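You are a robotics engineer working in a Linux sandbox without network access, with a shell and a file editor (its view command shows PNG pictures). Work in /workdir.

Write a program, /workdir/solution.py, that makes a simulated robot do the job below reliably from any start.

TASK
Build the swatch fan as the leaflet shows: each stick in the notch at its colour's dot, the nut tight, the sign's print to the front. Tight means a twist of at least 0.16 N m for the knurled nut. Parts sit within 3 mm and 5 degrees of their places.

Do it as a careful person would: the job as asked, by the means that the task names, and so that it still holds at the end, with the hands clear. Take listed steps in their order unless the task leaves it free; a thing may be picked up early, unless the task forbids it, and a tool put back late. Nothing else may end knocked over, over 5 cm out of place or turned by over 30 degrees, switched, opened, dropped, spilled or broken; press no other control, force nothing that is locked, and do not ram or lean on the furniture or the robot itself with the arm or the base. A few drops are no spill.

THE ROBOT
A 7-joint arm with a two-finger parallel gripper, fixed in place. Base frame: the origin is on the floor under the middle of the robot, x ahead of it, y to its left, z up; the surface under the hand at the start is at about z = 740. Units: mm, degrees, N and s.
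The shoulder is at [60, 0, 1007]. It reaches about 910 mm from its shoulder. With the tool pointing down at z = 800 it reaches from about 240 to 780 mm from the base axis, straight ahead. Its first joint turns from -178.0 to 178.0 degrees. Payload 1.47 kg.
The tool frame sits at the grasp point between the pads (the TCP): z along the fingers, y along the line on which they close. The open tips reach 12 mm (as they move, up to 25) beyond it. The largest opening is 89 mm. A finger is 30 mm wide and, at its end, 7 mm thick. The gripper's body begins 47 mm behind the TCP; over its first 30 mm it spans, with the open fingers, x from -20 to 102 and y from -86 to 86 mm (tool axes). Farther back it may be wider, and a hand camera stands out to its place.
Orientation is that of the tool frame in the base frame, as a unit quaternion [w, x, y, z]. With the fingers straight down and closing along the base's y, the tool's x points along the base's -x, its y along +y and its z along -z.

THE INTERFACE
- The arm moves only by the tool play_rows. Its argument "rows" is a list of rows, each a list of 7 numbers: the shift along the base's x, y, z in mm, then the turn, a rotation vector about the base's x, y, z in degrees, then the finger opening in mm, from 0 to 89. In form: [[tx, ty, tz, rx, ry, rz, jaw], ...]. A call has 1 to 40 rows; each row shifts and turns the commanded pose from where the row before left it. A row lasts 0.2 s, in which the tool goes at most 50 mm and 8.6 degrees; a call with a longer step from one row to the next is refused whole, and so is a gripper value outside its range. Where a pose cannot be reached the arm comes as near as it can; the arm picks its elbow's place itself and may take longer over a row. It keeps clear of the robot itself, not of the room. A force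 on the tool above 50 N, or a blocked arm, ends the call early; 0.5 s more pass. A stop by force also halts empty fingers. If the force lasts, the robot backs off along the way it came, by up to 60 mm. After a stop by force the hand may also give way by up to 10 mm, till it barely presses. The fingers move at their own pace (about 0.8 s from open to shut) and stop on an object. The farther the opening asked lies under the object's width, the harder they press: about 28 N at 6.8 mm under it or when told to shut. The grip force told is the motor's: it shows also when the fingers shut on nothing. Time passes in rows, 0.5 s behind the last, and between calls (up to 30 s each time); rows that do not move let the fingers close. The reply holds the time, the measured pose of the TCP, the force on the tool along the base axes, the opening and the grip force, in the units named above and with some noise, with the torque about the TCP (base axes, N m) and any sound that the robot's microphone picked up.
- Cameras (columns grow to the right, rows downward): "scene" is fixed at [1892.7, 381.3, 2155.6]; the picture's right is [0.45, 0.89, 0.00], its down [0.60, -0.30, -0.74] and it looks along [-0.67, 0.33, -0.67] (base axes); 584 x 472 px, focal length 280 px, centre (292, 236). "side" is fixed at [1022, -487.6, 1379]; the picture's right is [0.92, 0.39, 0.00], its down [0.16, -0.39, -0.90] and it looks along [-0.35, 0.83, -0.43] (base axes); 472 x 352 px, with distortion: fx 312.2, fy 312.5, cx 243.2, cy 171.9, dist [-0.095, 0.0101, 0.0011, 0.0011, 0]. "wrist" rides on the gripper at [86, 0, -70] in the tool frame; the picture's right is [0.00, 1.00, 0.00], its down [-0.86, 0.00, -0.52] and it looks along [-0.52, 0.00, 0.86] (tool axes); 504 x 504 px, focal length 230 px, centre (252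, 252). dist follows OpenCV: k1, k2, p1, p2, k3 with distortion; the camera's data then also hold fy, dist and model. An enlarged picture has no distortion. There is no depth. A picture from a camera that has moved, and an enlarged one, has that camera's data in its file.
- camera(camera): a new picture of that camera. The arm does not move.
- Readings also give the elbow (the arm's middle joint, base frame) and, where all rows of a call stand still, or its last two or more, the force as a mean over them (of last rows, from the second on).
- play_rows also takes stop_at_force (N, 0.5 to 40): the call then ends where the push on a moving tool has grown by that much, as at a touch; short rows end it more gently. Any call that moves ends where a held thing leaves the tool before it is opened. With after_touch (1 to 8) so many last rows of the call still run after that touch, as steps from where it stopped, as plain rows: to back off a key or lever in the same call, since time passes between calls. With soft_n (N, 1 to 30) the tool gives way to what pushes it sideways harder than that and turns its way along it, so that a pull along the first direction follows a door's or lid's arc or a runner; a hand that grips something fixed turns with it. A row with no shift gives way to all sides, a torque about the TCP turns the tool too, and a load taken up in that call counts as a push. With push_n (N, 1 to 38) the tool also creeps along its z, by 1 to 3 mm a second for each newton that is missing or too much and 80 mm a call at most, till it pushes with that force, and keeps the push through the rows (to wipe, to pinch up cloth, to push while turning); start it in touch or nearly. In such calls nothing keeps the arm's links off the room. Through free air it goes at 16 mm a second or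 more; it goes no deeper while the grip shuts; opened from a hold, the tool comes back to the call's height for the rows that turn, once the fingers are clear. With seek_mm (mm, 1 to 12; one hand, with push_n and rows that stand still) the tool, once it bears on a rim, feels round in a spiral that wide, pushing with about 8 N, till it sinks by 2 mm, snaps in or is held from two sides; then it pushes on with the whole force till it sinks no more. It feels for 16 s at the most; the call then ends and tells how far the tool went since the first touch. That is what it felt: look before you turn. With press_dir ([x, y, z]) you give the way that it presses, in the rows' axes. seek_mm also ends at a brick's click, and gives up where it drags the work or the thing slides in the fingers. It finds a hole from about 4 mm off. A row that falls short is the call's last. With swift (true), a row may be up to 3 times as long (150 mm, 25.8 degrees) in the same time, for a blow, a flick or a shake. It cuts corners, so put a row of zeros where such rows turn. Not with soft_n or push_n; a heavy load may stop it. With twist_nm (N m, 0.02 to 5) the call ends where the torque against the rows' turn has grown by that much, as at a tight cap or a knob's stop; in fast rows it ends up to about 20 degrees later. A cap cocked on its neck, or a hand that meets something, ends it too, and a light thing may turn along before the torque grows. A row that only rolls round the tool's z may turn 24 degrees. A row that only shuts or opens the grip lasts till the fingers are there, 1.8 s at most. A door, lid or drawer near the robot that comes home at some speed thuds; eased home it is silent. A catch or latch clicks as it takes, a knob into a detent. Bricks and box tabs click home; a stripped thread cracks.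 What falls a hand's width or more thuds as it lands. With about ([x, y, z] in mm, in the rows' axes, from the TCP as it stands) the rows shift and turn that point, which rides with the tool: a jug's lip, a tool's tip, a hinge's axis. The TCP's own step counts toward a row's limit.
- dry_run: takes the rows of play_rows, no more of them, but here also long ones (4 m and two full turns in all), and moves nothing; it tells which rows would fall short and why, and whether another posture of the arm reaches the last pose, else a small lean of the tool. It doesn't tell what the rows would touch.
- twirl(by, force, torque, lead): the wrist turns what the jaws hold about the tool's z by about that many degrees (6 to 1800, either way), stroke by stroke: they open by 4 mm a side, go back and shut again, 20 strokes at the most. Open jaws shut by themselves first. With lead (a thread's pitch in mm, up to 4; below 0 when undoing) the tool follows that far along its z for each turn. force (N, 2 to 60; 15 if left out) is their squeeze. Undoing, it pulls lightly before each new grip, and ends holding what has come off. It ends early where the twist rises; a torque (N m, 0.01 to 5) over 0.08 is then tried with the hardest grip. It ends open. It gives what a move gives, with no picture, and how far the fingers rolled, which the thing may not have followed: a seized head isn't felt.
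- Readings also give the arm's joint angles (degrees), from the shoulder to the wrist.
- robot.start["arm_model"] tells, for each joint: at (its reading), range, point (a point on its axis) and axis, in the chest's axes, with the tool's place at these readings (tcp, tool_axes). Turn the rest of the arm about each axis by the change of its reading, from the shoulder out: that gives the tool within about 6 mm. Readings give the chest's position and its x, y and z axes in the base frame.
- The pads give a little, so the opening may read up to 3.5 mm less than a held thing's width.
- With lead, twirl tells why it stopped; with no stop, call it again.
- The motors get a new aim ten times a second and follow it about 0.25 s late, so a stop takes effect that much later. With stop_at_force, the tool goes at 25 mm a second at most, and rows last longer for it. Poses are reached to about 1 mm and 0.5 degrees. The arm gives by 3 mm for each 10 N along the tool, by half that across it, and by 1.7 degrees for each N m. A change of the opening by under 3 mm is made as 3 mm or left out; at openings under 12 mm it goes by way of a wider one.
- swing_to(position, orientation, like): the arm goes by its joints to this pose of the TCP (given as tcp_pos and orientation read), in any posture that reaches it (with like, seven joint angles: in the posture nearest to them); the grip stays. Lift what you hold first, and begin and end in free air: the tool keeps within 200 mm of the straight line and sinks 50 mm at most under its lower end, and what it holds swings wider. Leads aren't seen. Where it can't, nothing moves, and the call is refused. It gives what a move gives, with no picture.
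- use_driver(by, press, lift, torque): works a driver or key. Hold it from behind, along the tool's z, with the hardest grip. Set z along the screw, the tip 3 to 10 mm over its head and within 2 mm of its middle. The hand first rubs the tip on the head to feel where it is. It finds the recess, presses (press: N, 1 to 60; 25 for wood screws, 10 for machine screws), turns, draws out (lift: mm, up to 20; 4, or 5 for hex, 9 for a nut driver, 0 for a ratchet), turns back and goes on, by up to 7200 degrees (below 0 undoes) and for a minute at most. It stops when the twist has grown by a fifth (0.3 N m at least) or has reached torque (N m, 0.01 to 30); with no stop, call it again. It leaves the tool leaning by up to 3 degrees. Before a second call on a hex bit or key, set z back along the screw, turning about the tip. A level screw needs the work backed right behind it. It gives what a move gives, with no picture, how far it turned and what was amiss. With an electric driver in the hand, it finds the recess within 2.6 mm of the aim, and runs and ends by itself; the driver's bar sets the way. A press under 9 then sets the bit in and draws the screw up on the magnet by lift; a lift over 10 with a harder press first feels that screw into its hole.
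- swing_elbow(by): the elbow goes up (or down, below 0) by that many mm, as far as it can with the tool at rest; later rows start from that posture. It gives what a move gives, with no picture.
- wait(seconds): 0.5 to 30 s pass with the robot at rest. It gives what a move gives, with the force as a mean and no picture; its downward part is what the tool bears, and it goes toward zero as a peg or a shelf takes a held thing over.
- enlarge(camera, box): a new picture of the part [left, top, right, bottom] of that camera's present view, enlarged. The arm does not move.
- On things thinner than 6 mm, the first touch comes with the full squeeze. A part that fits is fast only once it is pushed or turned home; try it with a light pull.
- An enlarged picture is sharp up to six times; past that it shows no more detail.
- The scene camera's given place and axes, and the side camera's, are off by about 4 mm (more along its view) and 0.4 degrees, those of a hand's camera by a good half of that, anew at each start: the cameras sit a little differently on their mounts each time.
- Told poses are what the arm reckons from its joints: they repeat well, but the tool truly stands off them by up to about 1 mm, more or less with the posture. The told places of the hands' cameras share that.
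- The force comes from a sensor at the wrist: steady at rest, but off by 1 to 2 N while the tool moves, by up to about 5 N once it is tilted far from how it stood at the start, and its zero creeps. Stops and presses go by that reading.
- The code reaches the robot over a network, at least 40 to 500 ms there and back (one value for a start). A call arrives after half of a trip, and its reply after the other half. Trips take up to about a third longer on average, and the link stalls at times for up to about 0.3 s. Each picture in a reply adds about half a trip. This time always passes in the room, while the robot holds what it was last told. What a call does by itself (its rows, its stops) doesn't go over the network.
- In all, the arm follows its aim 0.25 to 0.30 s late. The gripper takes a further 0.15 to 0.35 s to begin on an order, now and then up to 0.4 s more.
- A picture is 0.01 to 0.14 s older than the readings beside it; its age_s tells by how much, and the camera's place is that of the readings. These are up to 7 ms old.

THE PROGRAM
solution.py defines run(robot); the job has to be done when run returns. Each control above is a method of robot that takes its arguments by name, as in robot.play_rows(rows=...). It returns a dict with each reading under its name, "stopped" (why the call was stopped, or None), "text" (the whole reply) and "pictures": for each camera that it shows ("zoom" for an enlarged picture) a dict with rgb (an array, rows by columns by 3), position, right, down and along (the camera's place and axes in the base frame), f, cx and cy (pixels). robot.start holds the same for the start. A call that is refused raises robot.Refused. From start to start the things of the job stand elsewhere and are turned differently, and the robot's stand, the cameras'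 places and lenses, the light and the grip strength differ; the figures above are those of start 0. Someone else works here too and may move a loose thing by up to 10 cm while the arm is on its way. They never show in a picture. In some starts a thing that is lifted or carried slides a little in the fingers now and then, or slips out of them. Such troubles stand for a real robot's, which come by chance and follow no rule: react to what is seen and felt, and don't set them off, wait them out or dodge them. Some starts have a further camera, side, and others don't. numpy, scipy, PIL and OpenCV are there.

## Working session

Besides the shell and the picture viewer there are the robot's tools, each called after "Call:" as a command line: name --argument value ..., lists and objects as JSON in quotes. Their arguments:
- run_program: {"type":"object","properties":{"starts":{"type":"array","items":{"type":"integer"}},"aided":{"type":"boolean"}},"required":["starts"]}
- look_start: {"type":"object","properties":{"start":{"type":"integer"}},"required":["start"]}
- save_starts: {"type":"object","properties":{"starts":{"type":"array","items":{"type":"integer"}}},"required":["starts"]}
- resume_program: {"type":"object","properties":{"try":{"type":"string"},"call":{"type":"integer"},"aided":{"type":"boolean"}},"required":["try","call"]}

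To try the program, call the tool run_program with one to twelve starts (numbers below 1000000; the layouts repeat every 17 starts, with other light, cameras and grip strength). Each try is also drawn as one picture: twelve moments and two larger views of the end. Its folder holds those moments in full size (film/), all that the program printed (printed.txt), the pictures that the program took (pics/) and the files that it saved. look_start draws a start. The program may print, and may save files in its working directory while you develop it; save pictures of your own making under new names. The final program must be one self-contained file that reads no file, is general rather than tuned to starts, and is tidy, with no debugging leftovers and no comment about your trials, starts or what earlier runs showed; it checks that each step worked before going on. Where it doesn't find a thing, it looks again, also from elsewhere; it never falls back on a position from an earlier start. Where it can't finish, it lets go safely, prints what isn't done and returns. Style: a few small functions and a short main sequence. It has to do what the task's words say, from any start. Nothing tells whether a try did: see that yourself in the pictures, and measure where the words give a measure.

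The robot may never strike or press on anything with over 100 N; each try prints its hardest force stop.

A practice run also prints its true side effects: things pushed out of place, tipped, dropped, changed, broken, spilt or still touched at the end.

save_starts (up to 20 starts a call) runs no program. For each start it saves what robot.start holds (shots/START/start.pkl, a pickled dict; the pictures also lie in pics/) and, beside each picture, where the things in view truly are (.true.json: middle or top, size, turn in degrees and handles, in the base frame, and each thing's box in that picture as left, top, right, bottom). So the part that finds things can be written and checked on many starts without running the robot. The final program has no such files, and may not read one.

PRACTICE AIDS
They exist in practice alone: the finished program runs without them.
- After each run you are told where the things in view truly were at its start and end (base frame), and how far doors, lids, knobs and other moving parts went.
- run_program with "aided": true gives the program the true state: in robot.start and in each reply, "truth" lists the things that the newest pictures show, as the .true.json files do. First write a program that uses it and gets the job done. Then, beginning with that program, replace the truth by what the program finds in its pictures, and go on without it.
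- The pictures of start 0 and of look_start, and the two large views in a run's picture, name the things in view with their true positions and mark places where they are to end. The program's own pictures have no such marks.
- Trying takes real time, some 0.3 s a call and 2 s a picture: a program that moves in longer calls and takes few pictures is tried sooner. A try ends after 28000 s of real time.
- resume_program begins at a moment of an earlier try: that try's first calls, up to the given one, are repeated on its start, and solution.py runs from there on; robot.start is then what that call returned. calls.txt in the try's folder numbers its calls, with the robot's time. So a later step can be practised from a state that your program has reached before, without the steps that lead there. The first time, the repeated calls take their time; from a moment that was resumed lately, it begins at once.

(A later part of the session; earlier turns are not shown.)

```bash
cd /workdir && ls && wc -l src/*.py solution.py && cat src/a_head.py src/b_arm.py
```

```text
__pycache__
build.sh
colours.pkl
devhead.py
dv.py
fix4.npy
ld.py
lg.sh
m1.py
m2.py
m3.py
mains
mont.py
mosaic.py
pics
runs
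runsinfo.py
shots
solution.py
src
src_old1
start0
summ.py
t1.py
t10.py
t11.py
t12.py
t13.py
t14.py
t15.py
t16.py
t17.py
t18.py
t2.py
t3.py
t4.py
t5.py
t6.py
t7.py
t8.py
t9.py
v
vis.py
    74 src/a_head.py
   118 src/b_arm.py
    81 src/c_shapes.py
   191 src/d_view.py
    82 src/e_kinds.py
   104 src/f_bench.py
    99 src/g_stand.py
   224 src/h_take.py
   127 src/i_mount.py
    44 src/j_run.py
    55 src/rec.py
     9 src/z_main.py
  1208 solution.py
  2416 total
"""Builds the swatch fan as its leaflet shows: collar, twelve sticks, cover disc, washer, nut, sign.

Things are found by laying models of their edges over the hand camera's pictures. Lengths are in mm,
angles in degrees, and poses are 4 x 4 matrices in the robot's base frame.
"""
from collections import defaultdict, namedtuple
from itertools import product

import cv2
import numpy as np
from scipy.ndimage import maximum_filter
from scipy.optimize import least_squares
from scipy.spatial.transform import Rotation

TABLE = 740.0                       # height of the table, till the camera has measured it
TIP = 25.2                          # the nearly shut fingertips reach this far beyond the TCP
PLATE = 14.0                        # the stand's plate above the table; the next heights count from the plate
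POST, SEAT, SLOT_RIM = 80.0, 12.0, 10.0
SLOT_Y = -59.9
COLOURS = "white beige yellow orange red pink purple blue teal green brown black".split()
TWIST = 0.25                        # N m on the nut; 0.16 counts as tight


class Trouble(Exception):
    """A step did not work; the message says how."""


# ------------------------------------------------------------------ poses

def frame(position=(0, 0, 0), turn=(0, 0, 0)):
    """The pose at a position, turned by a rotation vector."""
    pose = np.eye(4)
    pose[:3, :3] = cv2.Rodrigues(np.radians(np.array(turn, float)))[0]
    pose[:3, 3] = position
    return pose


def level(position, yaw=0.0):
    return frame(position, (0, 0, yaw))


def shifted(pose, x=0.0, y=0.0, z=0.0):
    return frame((x, y, z)) @ pose


def carry(pose, points):
    return np.asarray(points, float) @ pose[:3, :3].T + pose[:3, 3]


def turn_between(start, end):
    return Rotation.from_matrix(end[:3, :3] @ start[:3, :3].T).as_rotvec(degrees=True)


def bearing(vector):
    return np.degrees(np.arctan2(vector[1], vector[0]))


def apart(one, other):
    """The level distance between two points."""
    return np.linalg.norm(one[:2] - other[:2])


def slant(pose):
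    """How far the pose's z axis is from the vertical, up or down."""
    return np.degrees(np.arccos(min(1.0, abs(pose[2, 2]))))


def askew(pose):
    return slant(pose) > 7


def hand_at(position, yaw, lean=0.0):
    """The tool pointing down, its camera looking along yaw; a lean raises the camera's side."""
    return level(position, yaw) @ frame(turn=(0, 180 + lean, 0))


# ------------------------------------------------------------------ arm

class Arm:
    """Moves the tool: by rows close to things, by the joints from place to place."""

    def __init__(self, robot):
        self.robot, self.reading, self.jaw = robot, robot.start, 89.0
        model = robot.start["arm_model"]
        chest = frame(robot.start["chest position"])
        chest[:3, :3] = np.array(robot.start["chest axes"]).T
        self.zero, self.limits = np.array(model["at"]), np.array(model["range"])
        self.pivots, self.axes = carry(chest, model["point"]), np.array(model["axis"]) @ chest[:3, :3].T
        self.home = chest @ frame(model["tcp"])
        self.home[:3, :3] = Rotation.from_matrix(chest[:3, :3] @ np.array(model["tool_axes"]).T).as_matrix()
        self.shoulder = self.pivots[0]

    @property
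    def pose(self):
        pose = frame(self.reading["tcp_pos"])
        pose[:3, :3] = Rotation.from_quat(np.roll(self.reading["orientation"], -1)).as_matrix()
        return pose

    @property
    def joints(self):
        return np.array(self.reading["joint angles"])

    def outward(self, pose):
        return bearing(pose[:3, 3] - self.shoulder)

    def forward(self, joints):
        pose = self.home
        for pivot, axis, angle in zip(self.pivots[::-1], self.axes[::-1], (joints - self.zero)[::-1]):
            step = frame(turn=axis * angle)
            step[:3, 3] = pivot - step[:3, :3] @ pivot
            pose = step @ pose
        return pose

    def solve(self, goal, seed, pull, margin=8, yaw_weight=1.0):
        """Joints for a pose, each drawn toward the seed by its pull, and what is left of the error."""
        def error(joints):
            pose = self.forward(joints)
            turn = turn_between(goal, pose) if yaw_weight else 57 * (pose[:3, 2] - goal[:3, 2])
            return np.r_[pose[:3, 3] - goal[:3, 3], 4 * turn, np.multiply(pull, joints - seed)]
        low, high = self.limits[:, 0] + margin, self.limits[:, 1] - margin
        low[3] = max(low[3], 38)
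        fit = least_squares(error, np.clip(seed, low + 1, high - 1), bounds=(low, high), xtol=1e-5, max_nfev=60)
        return fit.x, np.linalg.norm(fit.fun[:6])

    def posture(self, goal):
        """Joints for a pose with the elbow as high as the last joint's range allows, or None."""
        outward = self.outward(goal)
        roll = (outward - bearing(goal[:3, 1]) + 90) % 360 - 180
        options = []
        for swivel in (0,) if abs(roll) < 150 else (0, 40, -40, 80, -80):
            last = np.clip(roll, -155, 155) if swivel == 0 else 155 * np.sign(swivel)
            seed = np.array([outward + swivel, 20, -swivel, 110, 0, 50, last])
            joints, miss = self.solve(goal, seed, (0, 0, 0.002, 0, 0.01, 0, 0), margin=(5, 5, 8, 5, 8, 5, 16))
            if miss < 0.5:
                options.append((abs(joints[4]) + 0.1 * abs(joints - self.joints).sum(), joints))
        return min(options, key=lambda option: option[0])[1] if options else None

    def waypoints(self, start, end, depth=4):
        """Postures between which the joints can run evenly with the tool near the straight line."""
        first, last = self.forward(start), self.forward(end)
        for share in (0.5, 0.25, 0.75):
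            pose, wanted = self.forward(start + share * (end - start)), first + share * (last - first)
            off = pose[:3, 3] - wanted[:3, 3]
            if depth and (np.linalg.norm(off) > 40 or off[2] < -5 or np.linalg.norm(pose[:3, 2] - wanted[:3, 2]) > 0.1):
                middle = self.solve((first + last) / 2, (start + end) / 2, 0.02, margin=2, yaw_weight=0)[0]
                return self.waypoints(start, middle, depth - 1) + self.waypoints(middle, end, depth - 1)
        return [end]

    def swing(self, goal):
        """Goes to a pose through free air; high above the table the arm may pick its own way."""
        end = self.posture(goal)
        if end is None:
            raise Trouble("it is out of reach")
        high = min(goal[2, 3], self.pose[2, 3]) > TABLE + 240
        for joints in [end] if high else self.waypoints(self.joints, end):
            pose = goal if joints is end else self.forward(joints)
            try:
                self.reading = self.robot.swing_to(
                    position=pose[:3, 3].tolist(), like=joints.tolist(),
                    orientation=np.roll(Rotation.from_matrix(pose[:3, :3]).as_quat(), 1).tolist())
            except self.robot.Refused:
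                self.move(pose)
            if self.reading["stopped"]:
                raise Trouble(self.reading["stopped"])
        if np.linalg.norm(self.pose[:3, 3] - goal[:3, 3]) > 5 or np.linalg.norm(turn_between(self.pose, goal)) > 3:
            raise Trouble("the arm did not get there")

    def move(self, goal, jaw=None, pace=30.0, touch=None):
        """Goes straight to a pose at pace mm a row; False if a touch of that many newtons ends the way."""
        self.jaw = self.jaw if jaw is None else float(jaw)
        shift, turn = goal[:3, 3] - self.pose[:3, 3], turn_between(self.pose, goal)
        count = int(np.clip(np.ceil(max(np.linalg.norm(shift) / pace, np.linalg.norm(turn) / 8)), 1, 40))
        rows = [[*(shift / count).tolist(), *(turn / count).tolist(), self.jaw]] * count
        self.reading = self.robot.play_rows(rows=rows, **({"stop_at_force": touch} if touch else {}))
        return not self.reading["stopped"]

    def ease_to(self, goal, tries=2):
        """Goes gently down to a pose, again where a touch ends the way, and tells by how much it stays above."""
        for _ in range(tries):
            if self.move(goal, pace=1.6, touch=3) or self.pose[2, 3] < goal[2, 3] + 1.2:
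                break
        return self.pose[2, 3] - goal[2, 3]

    def rise(self, z, **options):
        if z > self.pose[2, 3] + 1:
            self.move(shifted(self.pose, z=z - self.pose[2, 3]), **options)

    def grip(self, jaw):
        """Opens or shuts the fingers, and tells how far apart they end."""
        self.jaw = float(jaw)
        self.reading = self.robot.play_rows(rows=[[0, 0, 0, 0, 0, 0, self.jaw]] * 2)
        return self.reading["grip_width"]
```

```bash
cd /workdir && cat src/c_shapes.py src/d_view.py
```

```text
# ------------------------------------------------------------------ shapes
# A shape is a table of points on a thing's edges, in the thing's own frame. A row holds the point, the
# edge's direction, the normals of the two faces that meet there, and the point's weight. A point with
# twice the same normal lies on a round flank, and counts only where the sight grazes that.

def arc(radius, centre=(0, 0), start=0, end=360, count=40):
    """Points of an outline, anticlockwise, with its direction; two radii give an ellipse."""
    angles = np.radians(start + (end - start) * (np.arange(count) + 0.5) / count)
    return np.c_[np.c_[np.cos(angles), np.sin(angles)] * radius + centre, np.c_[-np.sin(angles), np.cos(angles)] * radius]


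def line(start, end, count):
    way = np.subtract(end, start)
    return np.c_[start + np.outer((np.arange(count) + 0.5) / count, way), np.tile(way, (count, 1))]


def oblong(length, width, y=0.0, corner=0.4):
    x, half = length / 2, width / 2
    return np.vstack([line((corner - x, y - half), (x - corner, y - half), 24), line((x, y - half + corner), (x, y + half - corner), 5),
                      line((x - corner, y + half), (corner - x, y + half), 24), line((-x, y + half - corner), (-x, y - half + corner), 5)])


def rim(outline, z=0.0, weight=1.0, lower=False, hole=False):
    """The upper or lower edge of an upright wall along an outline."""
    way = outline[:, 2:] / np.linalg.norm(outline[:, 2:], axis=1, keepdims=True)
    zero, outward = np.zeros(len(way)), way[:, ::-1] * ((-1, 1) if hole else (1, -1))
    return np.c_[outline[:, :2], zero + z, way, zero, outward, zero, zero, zero, zero + (-1 if lower else 1), zero + weight / len(way)]


def wall(outline, height, weight=1.0, hole=False):
    return np.vstack([rim(outline, 0, weight, hole=hole), rim(outline, -height, weight / 2, True, hole)])


def ring_shape(radius, bore, height):
    flanks = np.vstack([rim(arc(radius, count=56), -height * share, height / 8) for share in (0.2, 0.4, 0.6, 0.8)])
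    flanks[:, 3:6], flanks[:, 9:12] = (0, 0, 1), flanks[:, 6:9]
    return np.vstack([wall(arc(radius, count=56), height), wall(arc(bore, count=32), height, hole=True), flanks])


def stick_shape(length):
    """A stick from its eye up to that length; x runs from the hole toward the tip."""
    sides = np.vstack([line((9, -5), (min(length, 98), -5), 24), line((min(length, 98), 5), (9, 5), 24)])
    parts = [wall(arc(9, start=38, end=322, count=48), 4), wall(arc(3.5, count=32), 4, hole=True), wall(sides, 4, length / 70)]
    tip = np.vstack([line((109, -8.6), (122, -8.6), 8), arc((13, 8.3), (124.5, 0), -90, 90, 24), line((122, 8.6), (109, 8.6), 8)])
    return np.vstack(parts + [rim(tip, -1)] * (length > 100))


def sign_shape():
    heights = np.linspace(-2, -22, 8)
    corners = [[45 * x, 2 * y, z, 0, 0, 1, x, 0, 0, 0, y, 0, 0.025] for x in (-1, 1) for y in (-1, 1) for z in heights]
    ends = np.vstack([line((45, -1.5), (45, 1.5), 5), line((-45, 1.5), (-45, -1.5), 5)])
    return np.vstack([wall(oblong(90, 4), 34), wall(ends, 34, 0.4), corners])


def notch_angle(number):
    return 170 - number * 160 / 11


def dot_place(number):
    return carry(level((0, 0, 0), notch_angle(number)), (69, 0, 0))


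def stand_shape():
    """The plate with its dots and the sign's slot; the post is the origin, and y runs to the fan's middle."""
    dots = [rim(arc(radius, dot_place(number)[:2], count=14), weight=0.15) for number in range(12) for radius in (6.45, 7.2)]
    border = [line((-111.2, -5), (-111.2, -60), 12), line((-100, -73.3), (100, -73.3), 36), line((111.2, -60), (111.2, -5), 12)]
    return np.vstack(dots + [rim(np.vstack(border), weight=0.6), rim(oblong(91.5, 5.3, SLOT_Y), SLOT_RIM, hole=True)])


def visible(shape, pose, eye):
    """The rows of a shape that face a camera at eye, without a bore's far end where its wall hides that."""
    sight = carry(np.linalg.inv(pose), eye) - shape[:, :3]
    sight /= np.linalg.norm(sight, axis=1, keepdims=True)
    by_wall, by_face = (sight * shape[:, 6:9]).sum(1), (sight * shape[:, 9:12]).sum(1)
    radius = np.linalg.norm(shape[:, :2], axis=1)
    bore = np.isclose((shape[:, :2] * shape[:, 6:8]).sum(1), -radius) & (by_face < 0)
    way_out = shape[:, :2] + sight[:, :2] * np.ptp(shape[:, 2]) / np.maximum(abs(sight[:, 2:]), 1e-6)
    facing = np.where(by_wall == by_face, abs(by_wall) < 0.05, np.maximum(by_wall, by_face) > 0.08)
    return shape[facing & ~(bore & (np.linalg.norm(way_out, axis=1) > radius - 0.2))]


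# ------------------------------------------------------------------ pictures

class View:
    """An undistorted picture with the edges in it, and the camera's place."""

    def __init__(self, rgb, focal, centre, told, mount, clear=None):
        self.rgb, self.focal, self.centre, self.told, self.mount = rgb.astype(np.float32), focal, centre, told, mount
        self.clear = np.ones(rgb.shape[:2], np.uint8) if clear is None else clear
        smooth = cv2.GaussianBlur(self.rgb, (0, 0), 0.9)
        slope = cv2.Sobel(smooth, cv2.CV_32F, 1, 0) + 1j * cv2.Sobel(smooth, cv2.CV_32F, 0, 1)
        doubled = (slope ** 2).sum(2)                   # a doubled angle makes light-dark the same as dark-light
        self.grain = 8 * np.median(abs(doubled[self.clear > 0])) + 60
        self.edges = np.dstack([doubled.real, doubled.imag]).astype(np.float32)
        self.lines = self.edges * (self.clear / (abs(doubled) + self.grain))[..., None].astype(np.float32)

    @property
    def pose(self):
        """The camera's place, set right by the error of its mount."""
        return self.told @ frame(self.mount[:3], self.mount[3:]) if self.mount.any() else self.told

    def pixels(self, points, pose=None):
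        pose = self.pose if pose is None else pose
        local = (points - pose[:3, 3]) @ pose[:3, :3]
        return local[..., :2] / np.maximum(local[..., 2:], 1) * self.focal + self.centre

    def on_plane(self, pixels, z):
        pose, flat = self.pose, (np.asarray(pixels, float) - self.centre) / self.focal
        rays = flat @ pose[:3, :2].T + pose[:3, 2]
        return pose[:3, 3] + rays * (z - pose[2, 3]) / np.minimum(rays[..., 2:], -0.05)

    def scale(self, point):
        """Pixels to the mm at a point."""
        return self.focal / max((point - self.pose[:3, 3]) @ self.pose[:3, 2], 1)

    def from_above(self, z, step):
        """The picture as a camera at the same place would see it straight down, at step mm a pixel on the plane z."""
        eye, (rows, columns) = self.pose[:3, 3], self.clear.shape
        corners = self.on_plane([(0, 0), (columns, 0), (0, rows), (columns, rows)], z)
        (left, near), (right, far) = np.clip([corners.min(0), corners.max(0)], eye - 450, eye + 450)[:, :2]
        x, y = np.meshgrid(np.arange(left, right + step, step), np.arange(far, near - step, -step))
        pixels = self.pixels(np.dstack([x, y, np.full_like(x, z)]))
        smooth = cv2.GaussianBlur(self.rgb, (0, 0), max(0.3, 0.4 * step * self.scale(corners.mean(0))))
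        clear = cv2.erode(sample(self.clear, pixels), np.ones((5, 5)))
        clear[0, 0] = 1
        return View(sample(smooth, pixels, cv2.BORDER_REPLICATE), (eye[2] - z) / step, np.array([eye[0] - left, far - eye[1]]) / step,
                    frame(eye, (180, 0, 0)), np.zeros(6), clear)

    def outline(self, rows, poses):
        """Where the rows of a shape fall in the picture, and the unit normals of the edges there."""
        points = rows[:, :3] @ np.swapaxes(poses[..., :3, :3], -1, -2) + poses[..., None, :3, 3]
        pixels = self.pixels(points)
        way = self.pixels(points + 0.1 * rows[:, 3:6] @ np.swapaxes(poses[..., :3, :3], -1, -2)) - pixels
        return pixels, way[..., ::-1] * (1, -1) / (np.linalg.norm(way, axis=-1, keepdims=True) + 1e-9)

    def colour(self, points, percent=50):
        return np.percentile(sample(self.rgb, self.pixels(points)[None])[0], percent, axis=0)

    def busy(self, points):
        """The share of some points that lie on edges."""
        return np.linalg.norm(sample(self.lines, self.pixels(points)[None]), axis=2).mean()

    def shows(self, points):
        return sample(self.clear, self.pixels(np.reshape(points, (1, -1, 3)))).all()


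def sample(image, pixels, border=cv2.BORDER_CONSTANT):
    return cv2.remap(image, np.clip(pixels, -99, 9999).astype(np.float32), None, cv2.INTER_LINEAR, borderMode=border)


def doubled(normals):
    return np.stack([normals[..., 0] ** 2 - normals[..., 1] ** 2, 2 * normals[..., 0] * normals[..., 1]], -1)


def hand_boxes(jaw):
    """The room that the gripper takes, as lowest and highest corners in the tool frame."""
    half = jaw / 2
    finger = [((-12, half, 10), (12, half + 8, TIP)), ((-16, half, -5), (16, half + 14, 10)),
              ((-18, half, -15), (18, half + 22, -5)), ((-20, half, -47), (20, half + 44, -15))]
    mirrored = [((low[0], -high[1], low[2]), (high[0], -low[1], high[2])) for low, high in finger]
    return np.array(finger + mirrored + [((-25, -86, -200), (110, 86, -47))], float)


def view_of(picture, hand, jaw, mount):
    """A view of the hand camera in which the gripper is masked out."""
    told = frame(picture["position"])
    told[:3, :3] = Rotation.from_matrix(np.array([picture["right"], picture["down"], picture["along"]]).T).as_matrix()
    focal, centre = picture["f"], np.array([picture["cx"], picture["cy"]]) - 0.5
    clear = np.zeros(picture["rgb"].shape[:2], np.uint8)
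    clear[2:int(np.clip(centre[1] + 0.64 * focal, 3, len(clear) - 2)), 2:-2] = 1
    for box in hand_boxes(jaw)[:-1]:
        corners = carry(np.linalg.inv(told @ frame(mount[:3], mount[3:])) @ hand, list(product(*(box + [[-1], [1]]).T)))
        cv2.fillConvexPoly(clear, cv2.convexHull((corners[:, :2] / corners[:, 2:] * focal + centre).astype(np.int32)), 0)
    clear[0, 0] = 1
    return View(picture["rgb"], focal, centre, told, mount, clear)


# ------------------------------------------------------------------ matching

def matches(above, shape, rests, count):
    """The places at which a shape, lying in one of the rest poses, agrees best with a view from above."""
    best, which = np.zeros(above.clear.shape, np.float32), np.zeros(above.clear.shape, int)
    anchors = [carry(rest, np.average(shape[:, :3], 0, shape[:, 12])) for rest in rests]
    border, block = 60, 110 if np.ptp(shape[:, 2]) else 999       # a tall shape looks different from block to block
    lines = cv2.copyMakeBorder(above.lines, *[border] * 4, cv2.BORDER_CONSTANT)
    for top, left in product(range(0, best.shape[0], block), range(0, best.shape[1], block)):
        area = np.s_[top:top + block, left:left + block]
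        rows, columns = best[area].shape
        middle = np.array([left + columns // 2, top + rows // 2])
        for index, (rest, anchor) in enumerate(zip(rests, anchors) if above.clear[area].sum() > 20 else ()):
            pose = shifted(rest, *(above.on_plane(middle, anchor[2]) - anchor))
            sight = above.told[:3, 3] - pose[:3, 3]
            if sight @ pose[:3, 2] < 0.25 * np.linalg.norm(sight):
                continue
            edges = visible(shape, pose, above.told[:3, 3])
            pixels, normals = above.outline(edges, pose)
            offsets = np.clip(np.rint(pixels - middle), -border, border).astype(int)
            (x, y), (width, height) = offsets.min(0), np.ptp(offsets, axis=0) + 1
            stamp = np.zeros((height, width, 2), np.float32)
            np.add.at(stamp, (offsets[:, 1] - y, offsets[:, 0] - x), doubled(normals) * edges[:, 12:] / edges[:, 12].sum())
            window = lines[top + border + y:, left + border + x:][:rows + height - 1, :columns + width - 1]
            score = cv2.matchTemplate(np.ascontiguousarray(window), stamp, cv2.TM_CCORR)
            which[area][score > best[area]] = index
            best[area] = np.maximum(best[area], score)
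    peaks = sorted(np.argwhere((best == maximum_filter(best, 11)) & (best > 0.3)), key=lambda peak: -best[tuple(peak)])
    found = [(above.on_plane(peak[::-1], anchors[which[tuple(peak)]][2]), which[tuple(peak)]) for peak in peaks[:count]]
    return [(place, shifted(rests[index], *(place - anchors[index]))) for place, index in found]


def best_spin(above, shape, pose, pivot, spins):
    """The pose turned about an upright axis so that the shape agrees best with a view, and how well."""
    poses = np.array([level(pivot, spin) @ level(-pivot) @ pose for spin in spins])
    edges = shape[shape[:, 11] > 0]
    pixels, normals = above.outline(edges, poses)
    scores = (sample(above.lines, pixels) * doubled(normals)).sum(2) @ edges[:, 12] / edges[:, 12].sum()
    return poses[scores.argmax()], scores.max()


def trace(view, shape, pose, reach):
    """For each edge point in sight: its row, the picture's likeliest edge near it, the normal and the edge's strength."""
    edges = visible(shape, pose, view.pose[:3, 3])
    pixels, normals = view.outline(edges, pose)
    seen = sample(view.clear, pixels[None])[0] > 0
    seen[0] = True
    edges, pixels, normals = edges[seen], pixels[seen], normals[seen]
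    span = max(reach * view.scale(pose[:3, 3]), 1.5)
    steps = np.arange(-np.ceil(span) - 1, np.ceil(span) + 1.1, 0.5)
    power = (sample(view.edges, pixels[:, None] + steps[:, None] * normals[:, None]) * doubled(normals)[:, None]).sum(2).clip(0)
    crest = (power[:, 2:-2] > power[:, 1:-3]) & (power[:, 2:-2] >= power[:, 3:-1])
    strength = crest * power[:, 2:-2] / (power[:, 2:-2] + view.grain)
    each, pick = np.arange(len(edges)), (strength * np.exp(-(steps[2:-2] / span) ** 2)).argmax(1)
    before, peak, after = (np.sqrt(power[each, pick + shift]) for shift in (0, 2, 4))
    offsets = steps[pick + 2] + np.clip((after - before) / np.maximum(4 * peak - 2 * before - 2 * after, 1e-6), -0.5, 0.5)
    return edges, pixels + offsets[:, None] * normals, normals, strength[each, pick]


def fit(views, shape, pose, slack, reach=2.0, mount_slack=(0,) * 6):
    """Lays a shape over its edges in some views, and gives its pose and the share of its edges that are there.

    slack tells how far each shift and turn in the thing's frame may be off; mount_slack does so for the camera's mount.
    """
    slack, mount = np.r_[slack, mount_slack].astype(float), views[0].mount.copy()
    free = np.flatnonzero(slack)

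    def unpack(shares):
        change = np.zeros(12)
        change[free] = shares * slack[free]
        return pose @ frame(change[:3], change[3:6]), mount + change[6:]

    def misses(shares):
        thing, camera = unpack(shares)
        return np.concatenate([((view.pixels(carry(thing, edges[:, :3]), view.told @ frame(camera[:3], camera[3:])) - spots) * normals).sum(1)
                               for view, (edges, spots, normals, _) in zip(views, traces)])

    shares = np.zeros(len(free))
    for span in np.geomspace(reach, 0.25, 5):
        traces = [trace(view, shape, unpack(shares)[0], span) for view in views]
        scales = np.concatenate([np.full(len(found[0]), view.scale(pose[:3, 3])) for view, found in zip(views, traces)])
        weights, strengths = np.concatenate([found[0][:, 12] for found in traces]), np.concatenate([found[3] for found in traces])
        miss = misses(shares)
        slopes = np.array([misses(shares + 1e-3 * unit) - miss for unit in np.eye(len(free))]).T * 1e3
        step = np.zeros(len(free))
        for _ in range(5):
            trust = 10 * weights * strengths ** 2 / (0.3 + 0.04 * scales) ** 2 / (1 + ((miss + slopes @ step) / (0.3 + span * scales / 3)) ** 2) ** 2
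            step = -np.linalg.solve(slopes.T * trust @ slopes + np.eye(len(free)), slopes.T * trust @ miss + shares)
        shares += step
        views[0].mount[:] = unpack(shares)[1]
    there = strengths * (abs(misses(shares)) < 0.8 + 0.12 * scales)
    expected = sum(visible(shape, pose, view.pose[:3, 3])[:, 12].sum() for view in views)
    return unpack(shares)[0], weights @ there / max(weights.sum(), 0.7 * expected)
```

```bash
cd /workdir && cat src/e_kinds.py src/f_bench.py src/g_stand.py
```

```text
# ------------------------------------------------------------------ things
# shape: all its edges; mark: those that are looked for first; top: the likely height of its origin above the
# table; size: how far it reaches from its middle; width and height: what the fingers take; bite: how far
# below its top their tips go.

class Kind(namedtuple("Kind", "name shape mark top middle size width height bite")):
    def __eq__(self, other):
        return self is other


def ring_kind(name, radius, bore, height, top, bite, boss=0):
    shape = ring_shape(radius, bore, height - boss)
    return Kind(name, shape, shape, top, (0, 0, -height / 2), radius + 4, 2 * radius, height, bite)


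COLLAR = ring_kind("collar", 11, 3.5, 12, top=16, bite=6)
DISC = ring_kind("cover disc", 18, 3.5, 5, top=21, bite=6)
WASHER = ring_kind("washer", 9, 3.4, 1.8, top=21, bite=4)
NUT = ring_kind("nut", 12.9, 3.2, 14, top=21, bite=10, boss=4)
RINGS, ROLLERS = (COLLAR, DISC, WASHER, NUT), (COLLAR, NUT)
STICK = Kind("stick", stick_shape(136), rim(np.vstack([arc(9), arc(3.5)])), 20.8, (63, 0, 0), 78, 10, 4, 5.5)
SIGN = Kind("sign", sign_shape(), sign_shape()[sign_shape()[:, 2] == 0], 42, (0, 0, -15), 55, 4, 34, 15)
STAND = Kind("stand", stand_shape(), rim(arc(7, dot_place(5)[:2])), PLATE, (0, 0, 0), 125, 0, 0, 0)


TIPPED_SLACK = (4, 4, 4, 10, 10, 0)


def find(view, kind, table, tipped=False):
    """What in a view may be a thing of that kind: the shares of its edges that are there, and the poses."""
    above = view.from_above(table + kind.top, 1.0)
    rests = [level((0, 0, table + kind.top), yaw) for yaw in (np.arange(0, 180, 2.5) if kind is SIGN else (0,))]
    slack, found = (4, 4, 1 if kind is SIGN else 10, 1, 1, 0 if kind in RINGS else 4), []
    if tipped:
        rests = [level((0, 0, table + 13), yaw) @ frame(turn=(0, tilt, 0)) for tilt in (25, 45, 67, 90) for yaw in range(0, 360, 20)]
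    for place, pose in matches(above, kind.mark, rests, 25 if kind in (STICK, STAND) else 8):
        if kind not in RINGS:
            pose, score = best_spin(above, kind.shape, pose, place, np.arange(-2, 2.1, 0.5) if kind is SIGN else np.arange(360))
            if score < 0.3:
                continue
        pose, share = fit([view], kind.shape, pose, TIPPED_SLACK if tipped else slack)
        if tipped:
            share *= grey_with_bore(view, kind, pose)
        elif kind in RINGS:
            share -= 0.5 * above.busy(circle_on(pose, kind.width / 4 + 1.7))
        found.append((share, pose))
    return found


def circle_on(pose, radius):
    return carry(pose, np.c_[arc(radius)[:, :2], np.zeros(40)])


def grey_with_bore(view, kind, pose):
    face, bore = view.colour(circle_on(pose, kind.width / 4 + 1.7)), view.colour(circle_on(pose, 1.2))
    return np.ptp(face) < 0.25 * face.mean() and bore.mean() < 0.7 * face.mean()


def tint(view, pose, spots, white):
    """The colour at some spots of a thing, glare left out, as logarithms of its share of the white at others."""
    return np.log((view.colour(carry(pose, spots), 30) + 10) / (view.colour(carry(pose, white)) + 10))


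def dot_tint(views, stand, number):
    dot = dot_place(number)
    spots, white = dot + list(product((-3, 0, 3), (-3, 0, 3), (0,))), np.outer((0.8, 0.82, 0.84), dot)
    seen = [tint(view, stand, spots, white) for view in views if view.shows(carry(stand, spots))]
    if not seen:
        raise Trouble("a dot of the stand is hidden")
    return np.median(seen, axis=0)


def notch_for(view, stick, tints):
    """The number of the dot that has a stick's colour, or None where that is not to be seen."""
    paint = list(product(range(62, 98, 3), (-1.5, 1.5), (0,))) + list(product(range(108, 131, 3), (-3, 0, 3), (2,)))
    white = list(product(range(6, 22, 2), (-2, 2), (0,)))
    if not view.shows(carry(stick, paint + white)):
        return None
    gaps = tints - tint(view, stick, paint, white)
    return int(np.linalg.norm(gaps - 0.7 * gaps.mean(1, keepdims=True), axis=1).argmin())


# ------------------------------------------------------------------ looking

Sighting = namedtuple("Sighting", "share pose view notch")


class Bench:
    """The arm, its camera, and what that has seen on the table."""

    def __init__(self, robot):
        self.robot, self.arm = robot, Arm(robot)
        self.mount, self.table, self.stand, self.tints = np.zeros(6), TABLE, None, None
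        self.lens = robot.start["pictures"]["wrist"]
        self.camera = np.linalg.inv(self.arm.pose) @ view_of(self.lens, self.arm.pose, 89, self.mount).told
        self.views, self.read, self.sightings, self.sweeps = [], defaultdict(int), defaultdict(list), 0
        self.misses, self.emptied = defaultdict(list), []       # places, each with the number of views taken till then
        self.held, self.last_place, self.shunned, self.free_places, self.fanned = None, None, [], [], 0

    @property
    def travel(self):
        """The TCP's height at which the fingers, and what they hold, pass over the post."""
        return self.table + PLATE + POST + TIP + 16

    def picture(self, middle, side):
        """An enlarged square of the hand camera's view."""
        whole = np.array(self.lens["rgb"].shape[1::-1])
        side = np.clip(side, whole.min() / 6, whole.min())
        corner = np.clip(middle - side / 2, 0, whole - side)
        reply = self.robot.enlarge(camera="wrist", box=[int(edge) for edge in (*corner, *(corner.astype(int) + int(side)))])
        return view_of(reply["pictures"]["zoom"], self.arm.pose, max(self.arm.reading["grip_width"], 0), self.mount)

    def look(self, place, size):
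        """A picture of what lies within size mm of a place."""
        local = carry(np.linalg.inv(self.arm.pose @ self.camera), circle_on(frame(place), size))
        pixels = local[:, :2] / np.maximum(local[:, 2:], 1) * self.lens["f"] + (self.lens["cx"], self.lens["cy"])
        pixels = np.clip(pixels, 0, self.lens["rgb"].shape[1::-1])
        return self.picture((pixels.min(0) + pixels.max(0)) / 2, np.ptp(pixels, axis=0).max())

    def rise_to_look(self, height):
        self.arm.rise(self.table + height)
        if not self.held:
            self.arm.grip(0)

    def sweep(self):
        """Takes pictures of all the table within reach, from other places each time."""
        self.rise_to_look(300)
        side, leans = 0.6 * self.lens["rgb"].shape[1], (-3, 31)
        for heading in ((-40, 0, 40, 80), (100, 60, 20, -20, -60), (-50, -10, 30, 70))[self.sweeps % 3]:
            place = carry(level(self.arm.shoulder, heading), (430 - 40 * (self.sweeps % 3), 0, 0))
            for lean in leans:
                self.arm.swing(hand_at((*place[:2], self.table + 300), heading + 180, lean))
                self.views += [self.picture(np.array([column, 0]), side) for column in (0, 2 * side)]
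            leans = leans[::-1]
        self.sweeps += 1

    def look_over(self, place):
        """Takes a picture of the surroundings of a place from high up."""
        self.rise_to_look(175)
        heading, reach = bearing(place - self.arm.shoulder), np.clip(apart(place, self.arm.shoulder) - 80, 220, 560)
        spot = carry(level(self.arm.shoulder, heading), (reach, 0, 0))
        self.arm.swing(hand_at((*spot[:2], self.table + 250), heading + 180, 10))
        self.views.append(self.look((*place[:2], self.table + 15), 190))

    def spot(self, view, kind, tipped=False):
        """The things of a kind that lie loose in a view, best first."""
        found = [Sighting(share, pose, view, notch_for(view, pose, self.tints) if kind is STICK else None)
                 for share, pose in find(view, kind, self.table, tipped) if share > 0.3 and self.lies_loose(view, kind, pose)]
        return sorted(found, key=lambda sighting: -sighting.share)

    def lies_loose(self, view, kind, pose):
        if kind is STAND:
            return True
        on_stack = view.on_plane(view.pixels(pose[:3, 3]), self.stand[2, 3] + SEAT + 4 * self.fanned)
        return -8 < pose[2, 3] - self.table - kind.height < 32 and apart(on_stack, self.stand[:3, 3]) > 8

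    def worth(self, kind, sighting):
        """A sighting's share: less where closer looks found nothing or a stick's eye may be meant, none if it is out of date."""
        missed, emptied = ([count for place, count in notes if apart(place, sighting.pose[:3, 3]) < 15]
                           for notes in (self.misses[kind.name, sighting.notch], self.emptied))
        if max(missed + emptied, default=0) > self.views.index(sighting.view):
            return 0
        eye = kind in RINGS and any(stick.share > 0.6 and apart(stick.pose[:3, 3], sighting.pose[:3, 3]) < 15
                                    for stick in self.sighted(STICK))
        return sighting.share - 0.15 * len(missed) - 0.25 * eye - 0.03 * askew(sighting.pose)

    def sighted(self, kind, tipped=False):
        """The sightings of a kind in all the views so far."""
        for view in self.views[self.read[kind.name, tipped]:]:
            self.sightings[kind.name] += self.spot(view, kind, tipped)
        self.read[kind.name, tipped] = len(self.views)
        return self.sightings[kind.name]

    def likeliest(self, kind, notch=None):
        """The best sighting of a thing in the views so far, or None."""
        for tipped in (False, True)[:1 + (kind in ROLLERS)]:
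            options = [(self.worth(kind, sighting), sighting) for sighting in self.sighted(kind, tipped) if sighting.notch == notch]
            worth, best = max(options, key=lambda option: option[0], default=(0, None))
            if worth > 0.7:
                break
        return best if worth > 0.45 else None

    def note_miss(self, kind, sighting):
        self.misses[kind.name, sighting.notch].append((sighting.pose[:3, 3], len(self.views)))


# ------------------------------------------------------------------ the stand

def over_post(bench, stand, roll, height):
    return hand_at((*stand[:2, 3], bench.travel + height), bench.arm.outward(stand) + 180 + roll)


def upright(pose):
    return level(pose[:3, 3], bearing(pose[:3, 0]))


def find_stand(bench):
    """Finds the stand in the overviews, and makes sure of it from close above."""
    for _ in range(6):
        sighting = bench.likeliest(STAND)
        if sighting is None:
            bench.sweep()
            continue
        bench.arm.swing(over_post(bench, sighting.pose, 0, 70))
        found = bench.spot(bench.look(sighting.pose[:3, 3], 150), STAND)
        log('stand', sighting.share, np.array([f.share for f in found[:3]]))  #DEV
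        if found and found[0].share > 0.55 - 0.015 * bench.fanned:
            return upright(found[0].pose)
        bench.note_miss(STAND, sighting)
        bench.look_over(sighting.pose[:3, 3])
    raise Trouble("the stand is not to be found")


def feel_post(bench):
    """The height of the post's top, from a light touch with one fingertip."""
    arm = bench.arm
    press = hand_at(carry(bench.stand, (0, 0, POST + TIP)), bearing(arm.pose[:3, 1]) - 90) @ frame((0, 4.5, 0))
    arm.move(shifted(press, z=9), pace=5, touch=3)
    for _ in range(3):
        if not arm.move(shifted(press, z=-9), pace=0.6, touch=2.5) and arm.reading["force"][2] > 0.3:
            break
    height = arm.pose[2, 3] - TIP + 0.4
    arm.rise(bench.travel)
    if abs(height - bench.stand[2, 3] - POST) > 7.5:
        raise Trouble("the fingers do not feel its post")
    return height


def measure_stand(bench):
    """Looks at the stand from four sides and feels for its post, which also sets the camera's mount right."""
    bench.mount[:] = 0
    bench.stand, views, poses = find_stand(bench), [], []
    bench.last_place = bench.stand[:3, 3]
    for roll, height in ((-135, 50), (-45, 15), (45, 50), (135, 15)):
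        bench.arm.swing(over_post(bench, bench.stand, roll, height))
        views.append(bench.look(bench.stand[:3, 3], 105))
        found = bench.spot(views[-1], STAND)
        if not found or found[0].share < 0.45 or apart(found[0].pose[:3, 3], bench.stand[:3, 3]) > 20:
            bench.emptied.append((bench.stand[:3, 3], len(bench.views)))
            raise Trouble("it is no longer where it was seen")
        poses.append(found[0].pose)
    middle = np.mean([pose[:3, 3] for pose in poses], axis=0)
    bench.mount[:3] += np.mean([(middle - pose[:3, 3]) @ view.told[:3, :3] for view, pose in zip(views, poses)], axis=0)
    mount_slack = (3, 3, 3, 0.3, 0.3, 0.3)
    bench.stand, share = fit(views, STAND.shape, level(middle, bearing(poses[-1][:3, 0])), (3, 3, 2, 0, 0, 1), 2.0, mount_slack)
    log('calib', share, bench.stand[:3, 3], bearing(bench.stand[:3, 0]), bench.mount)  #DEV
    if share < 0.5:
        raise Trouble("the views of it do not agree")
    error = feel_post(bench) - POST - bench.stand[2, 3]
    bench.mount[:3] += error * views[0].told[2, :3]
    bench.stand, share = fit(views, STAND.shape, shifted(bench.stand, z=error), (1, 1, 0, 0, 0, 1), 1.0, mount_slack)
    bench.table = bench.stand[2, 3] - PLATE
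    bench.tints = np.array([dot_tint(views, bench.stand, number) for number in range(12)])
    log('calib', share, bench.stand[:3, 3], bearing(bench.stand[:3, 0]), bench.mount, [(fit([v], STAND.shape, bench.stand, (2, 2, 1, 0, 0, 1), 1.0)[0] - bench.stand)[:3, 3].round(2).tolist() for v in views])  #DEV


def check_stand(bench, middle):
    """Measures the stand again from where the hand is, so that the arm's own errors drop out; False if it had moved."""
    pose, share = fit([bench.look(carry(bench.stand, middle), 95)], STAND.shape, bench.stand, (1.5, 1.5, 0, 0, 0, 1), 1.5)
    log('  stand', round(share, 2), pose[:3, 3] - bench.stand[:3, 3], round(bearing(pose[:3, 0]) - bearing(bench.stand[:3, 0]), 2))  #DEV
    if share > 0.45 - 0.017 * bench.fanned:
        bench.stand = pose
        return True
    bench.emptied.append((bench.stand[:3, 3], len(bench.views)))
    bench.look_over(bench.stand[:3, 3])
    found = find_stand(bench)
    bench.stand = shifted(found, z=bench.stand[2, 3] - found[2, 3])
    return False


def obstacles(bench):
    """Points on the stand and on the sticks that it holds."""
    points = [(0, 0, z) for z in range(10, int(POST) + 1, 10)] + [(x, y, 0) for x in (-110, -55, 0, 55, 110) for y in (-72, 0)]
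    for number in range(12):
        reach = (81, 95, 110, 123, 136) if number < bench.fanned else (81, 95)
        points += list(carry(level((0, 0, SEAT + 4 * number + 8), notch_angle(number)), list(product(reach, (-8, 8), (0,)))))
    return carry(bench.stand, points)


def blocked(bench, hand, jaw):
    """How many points of the stand the gripper would come near."""
    local, boxes = carry(np.linalg.inv(hand), obstacles(bench))[:, None], hand_boxes(jaw)
    return int(((local > boxes[:, 0] - 3) & (local < boxes[:, 1] + 3)).all(2).any(1).sum())
```

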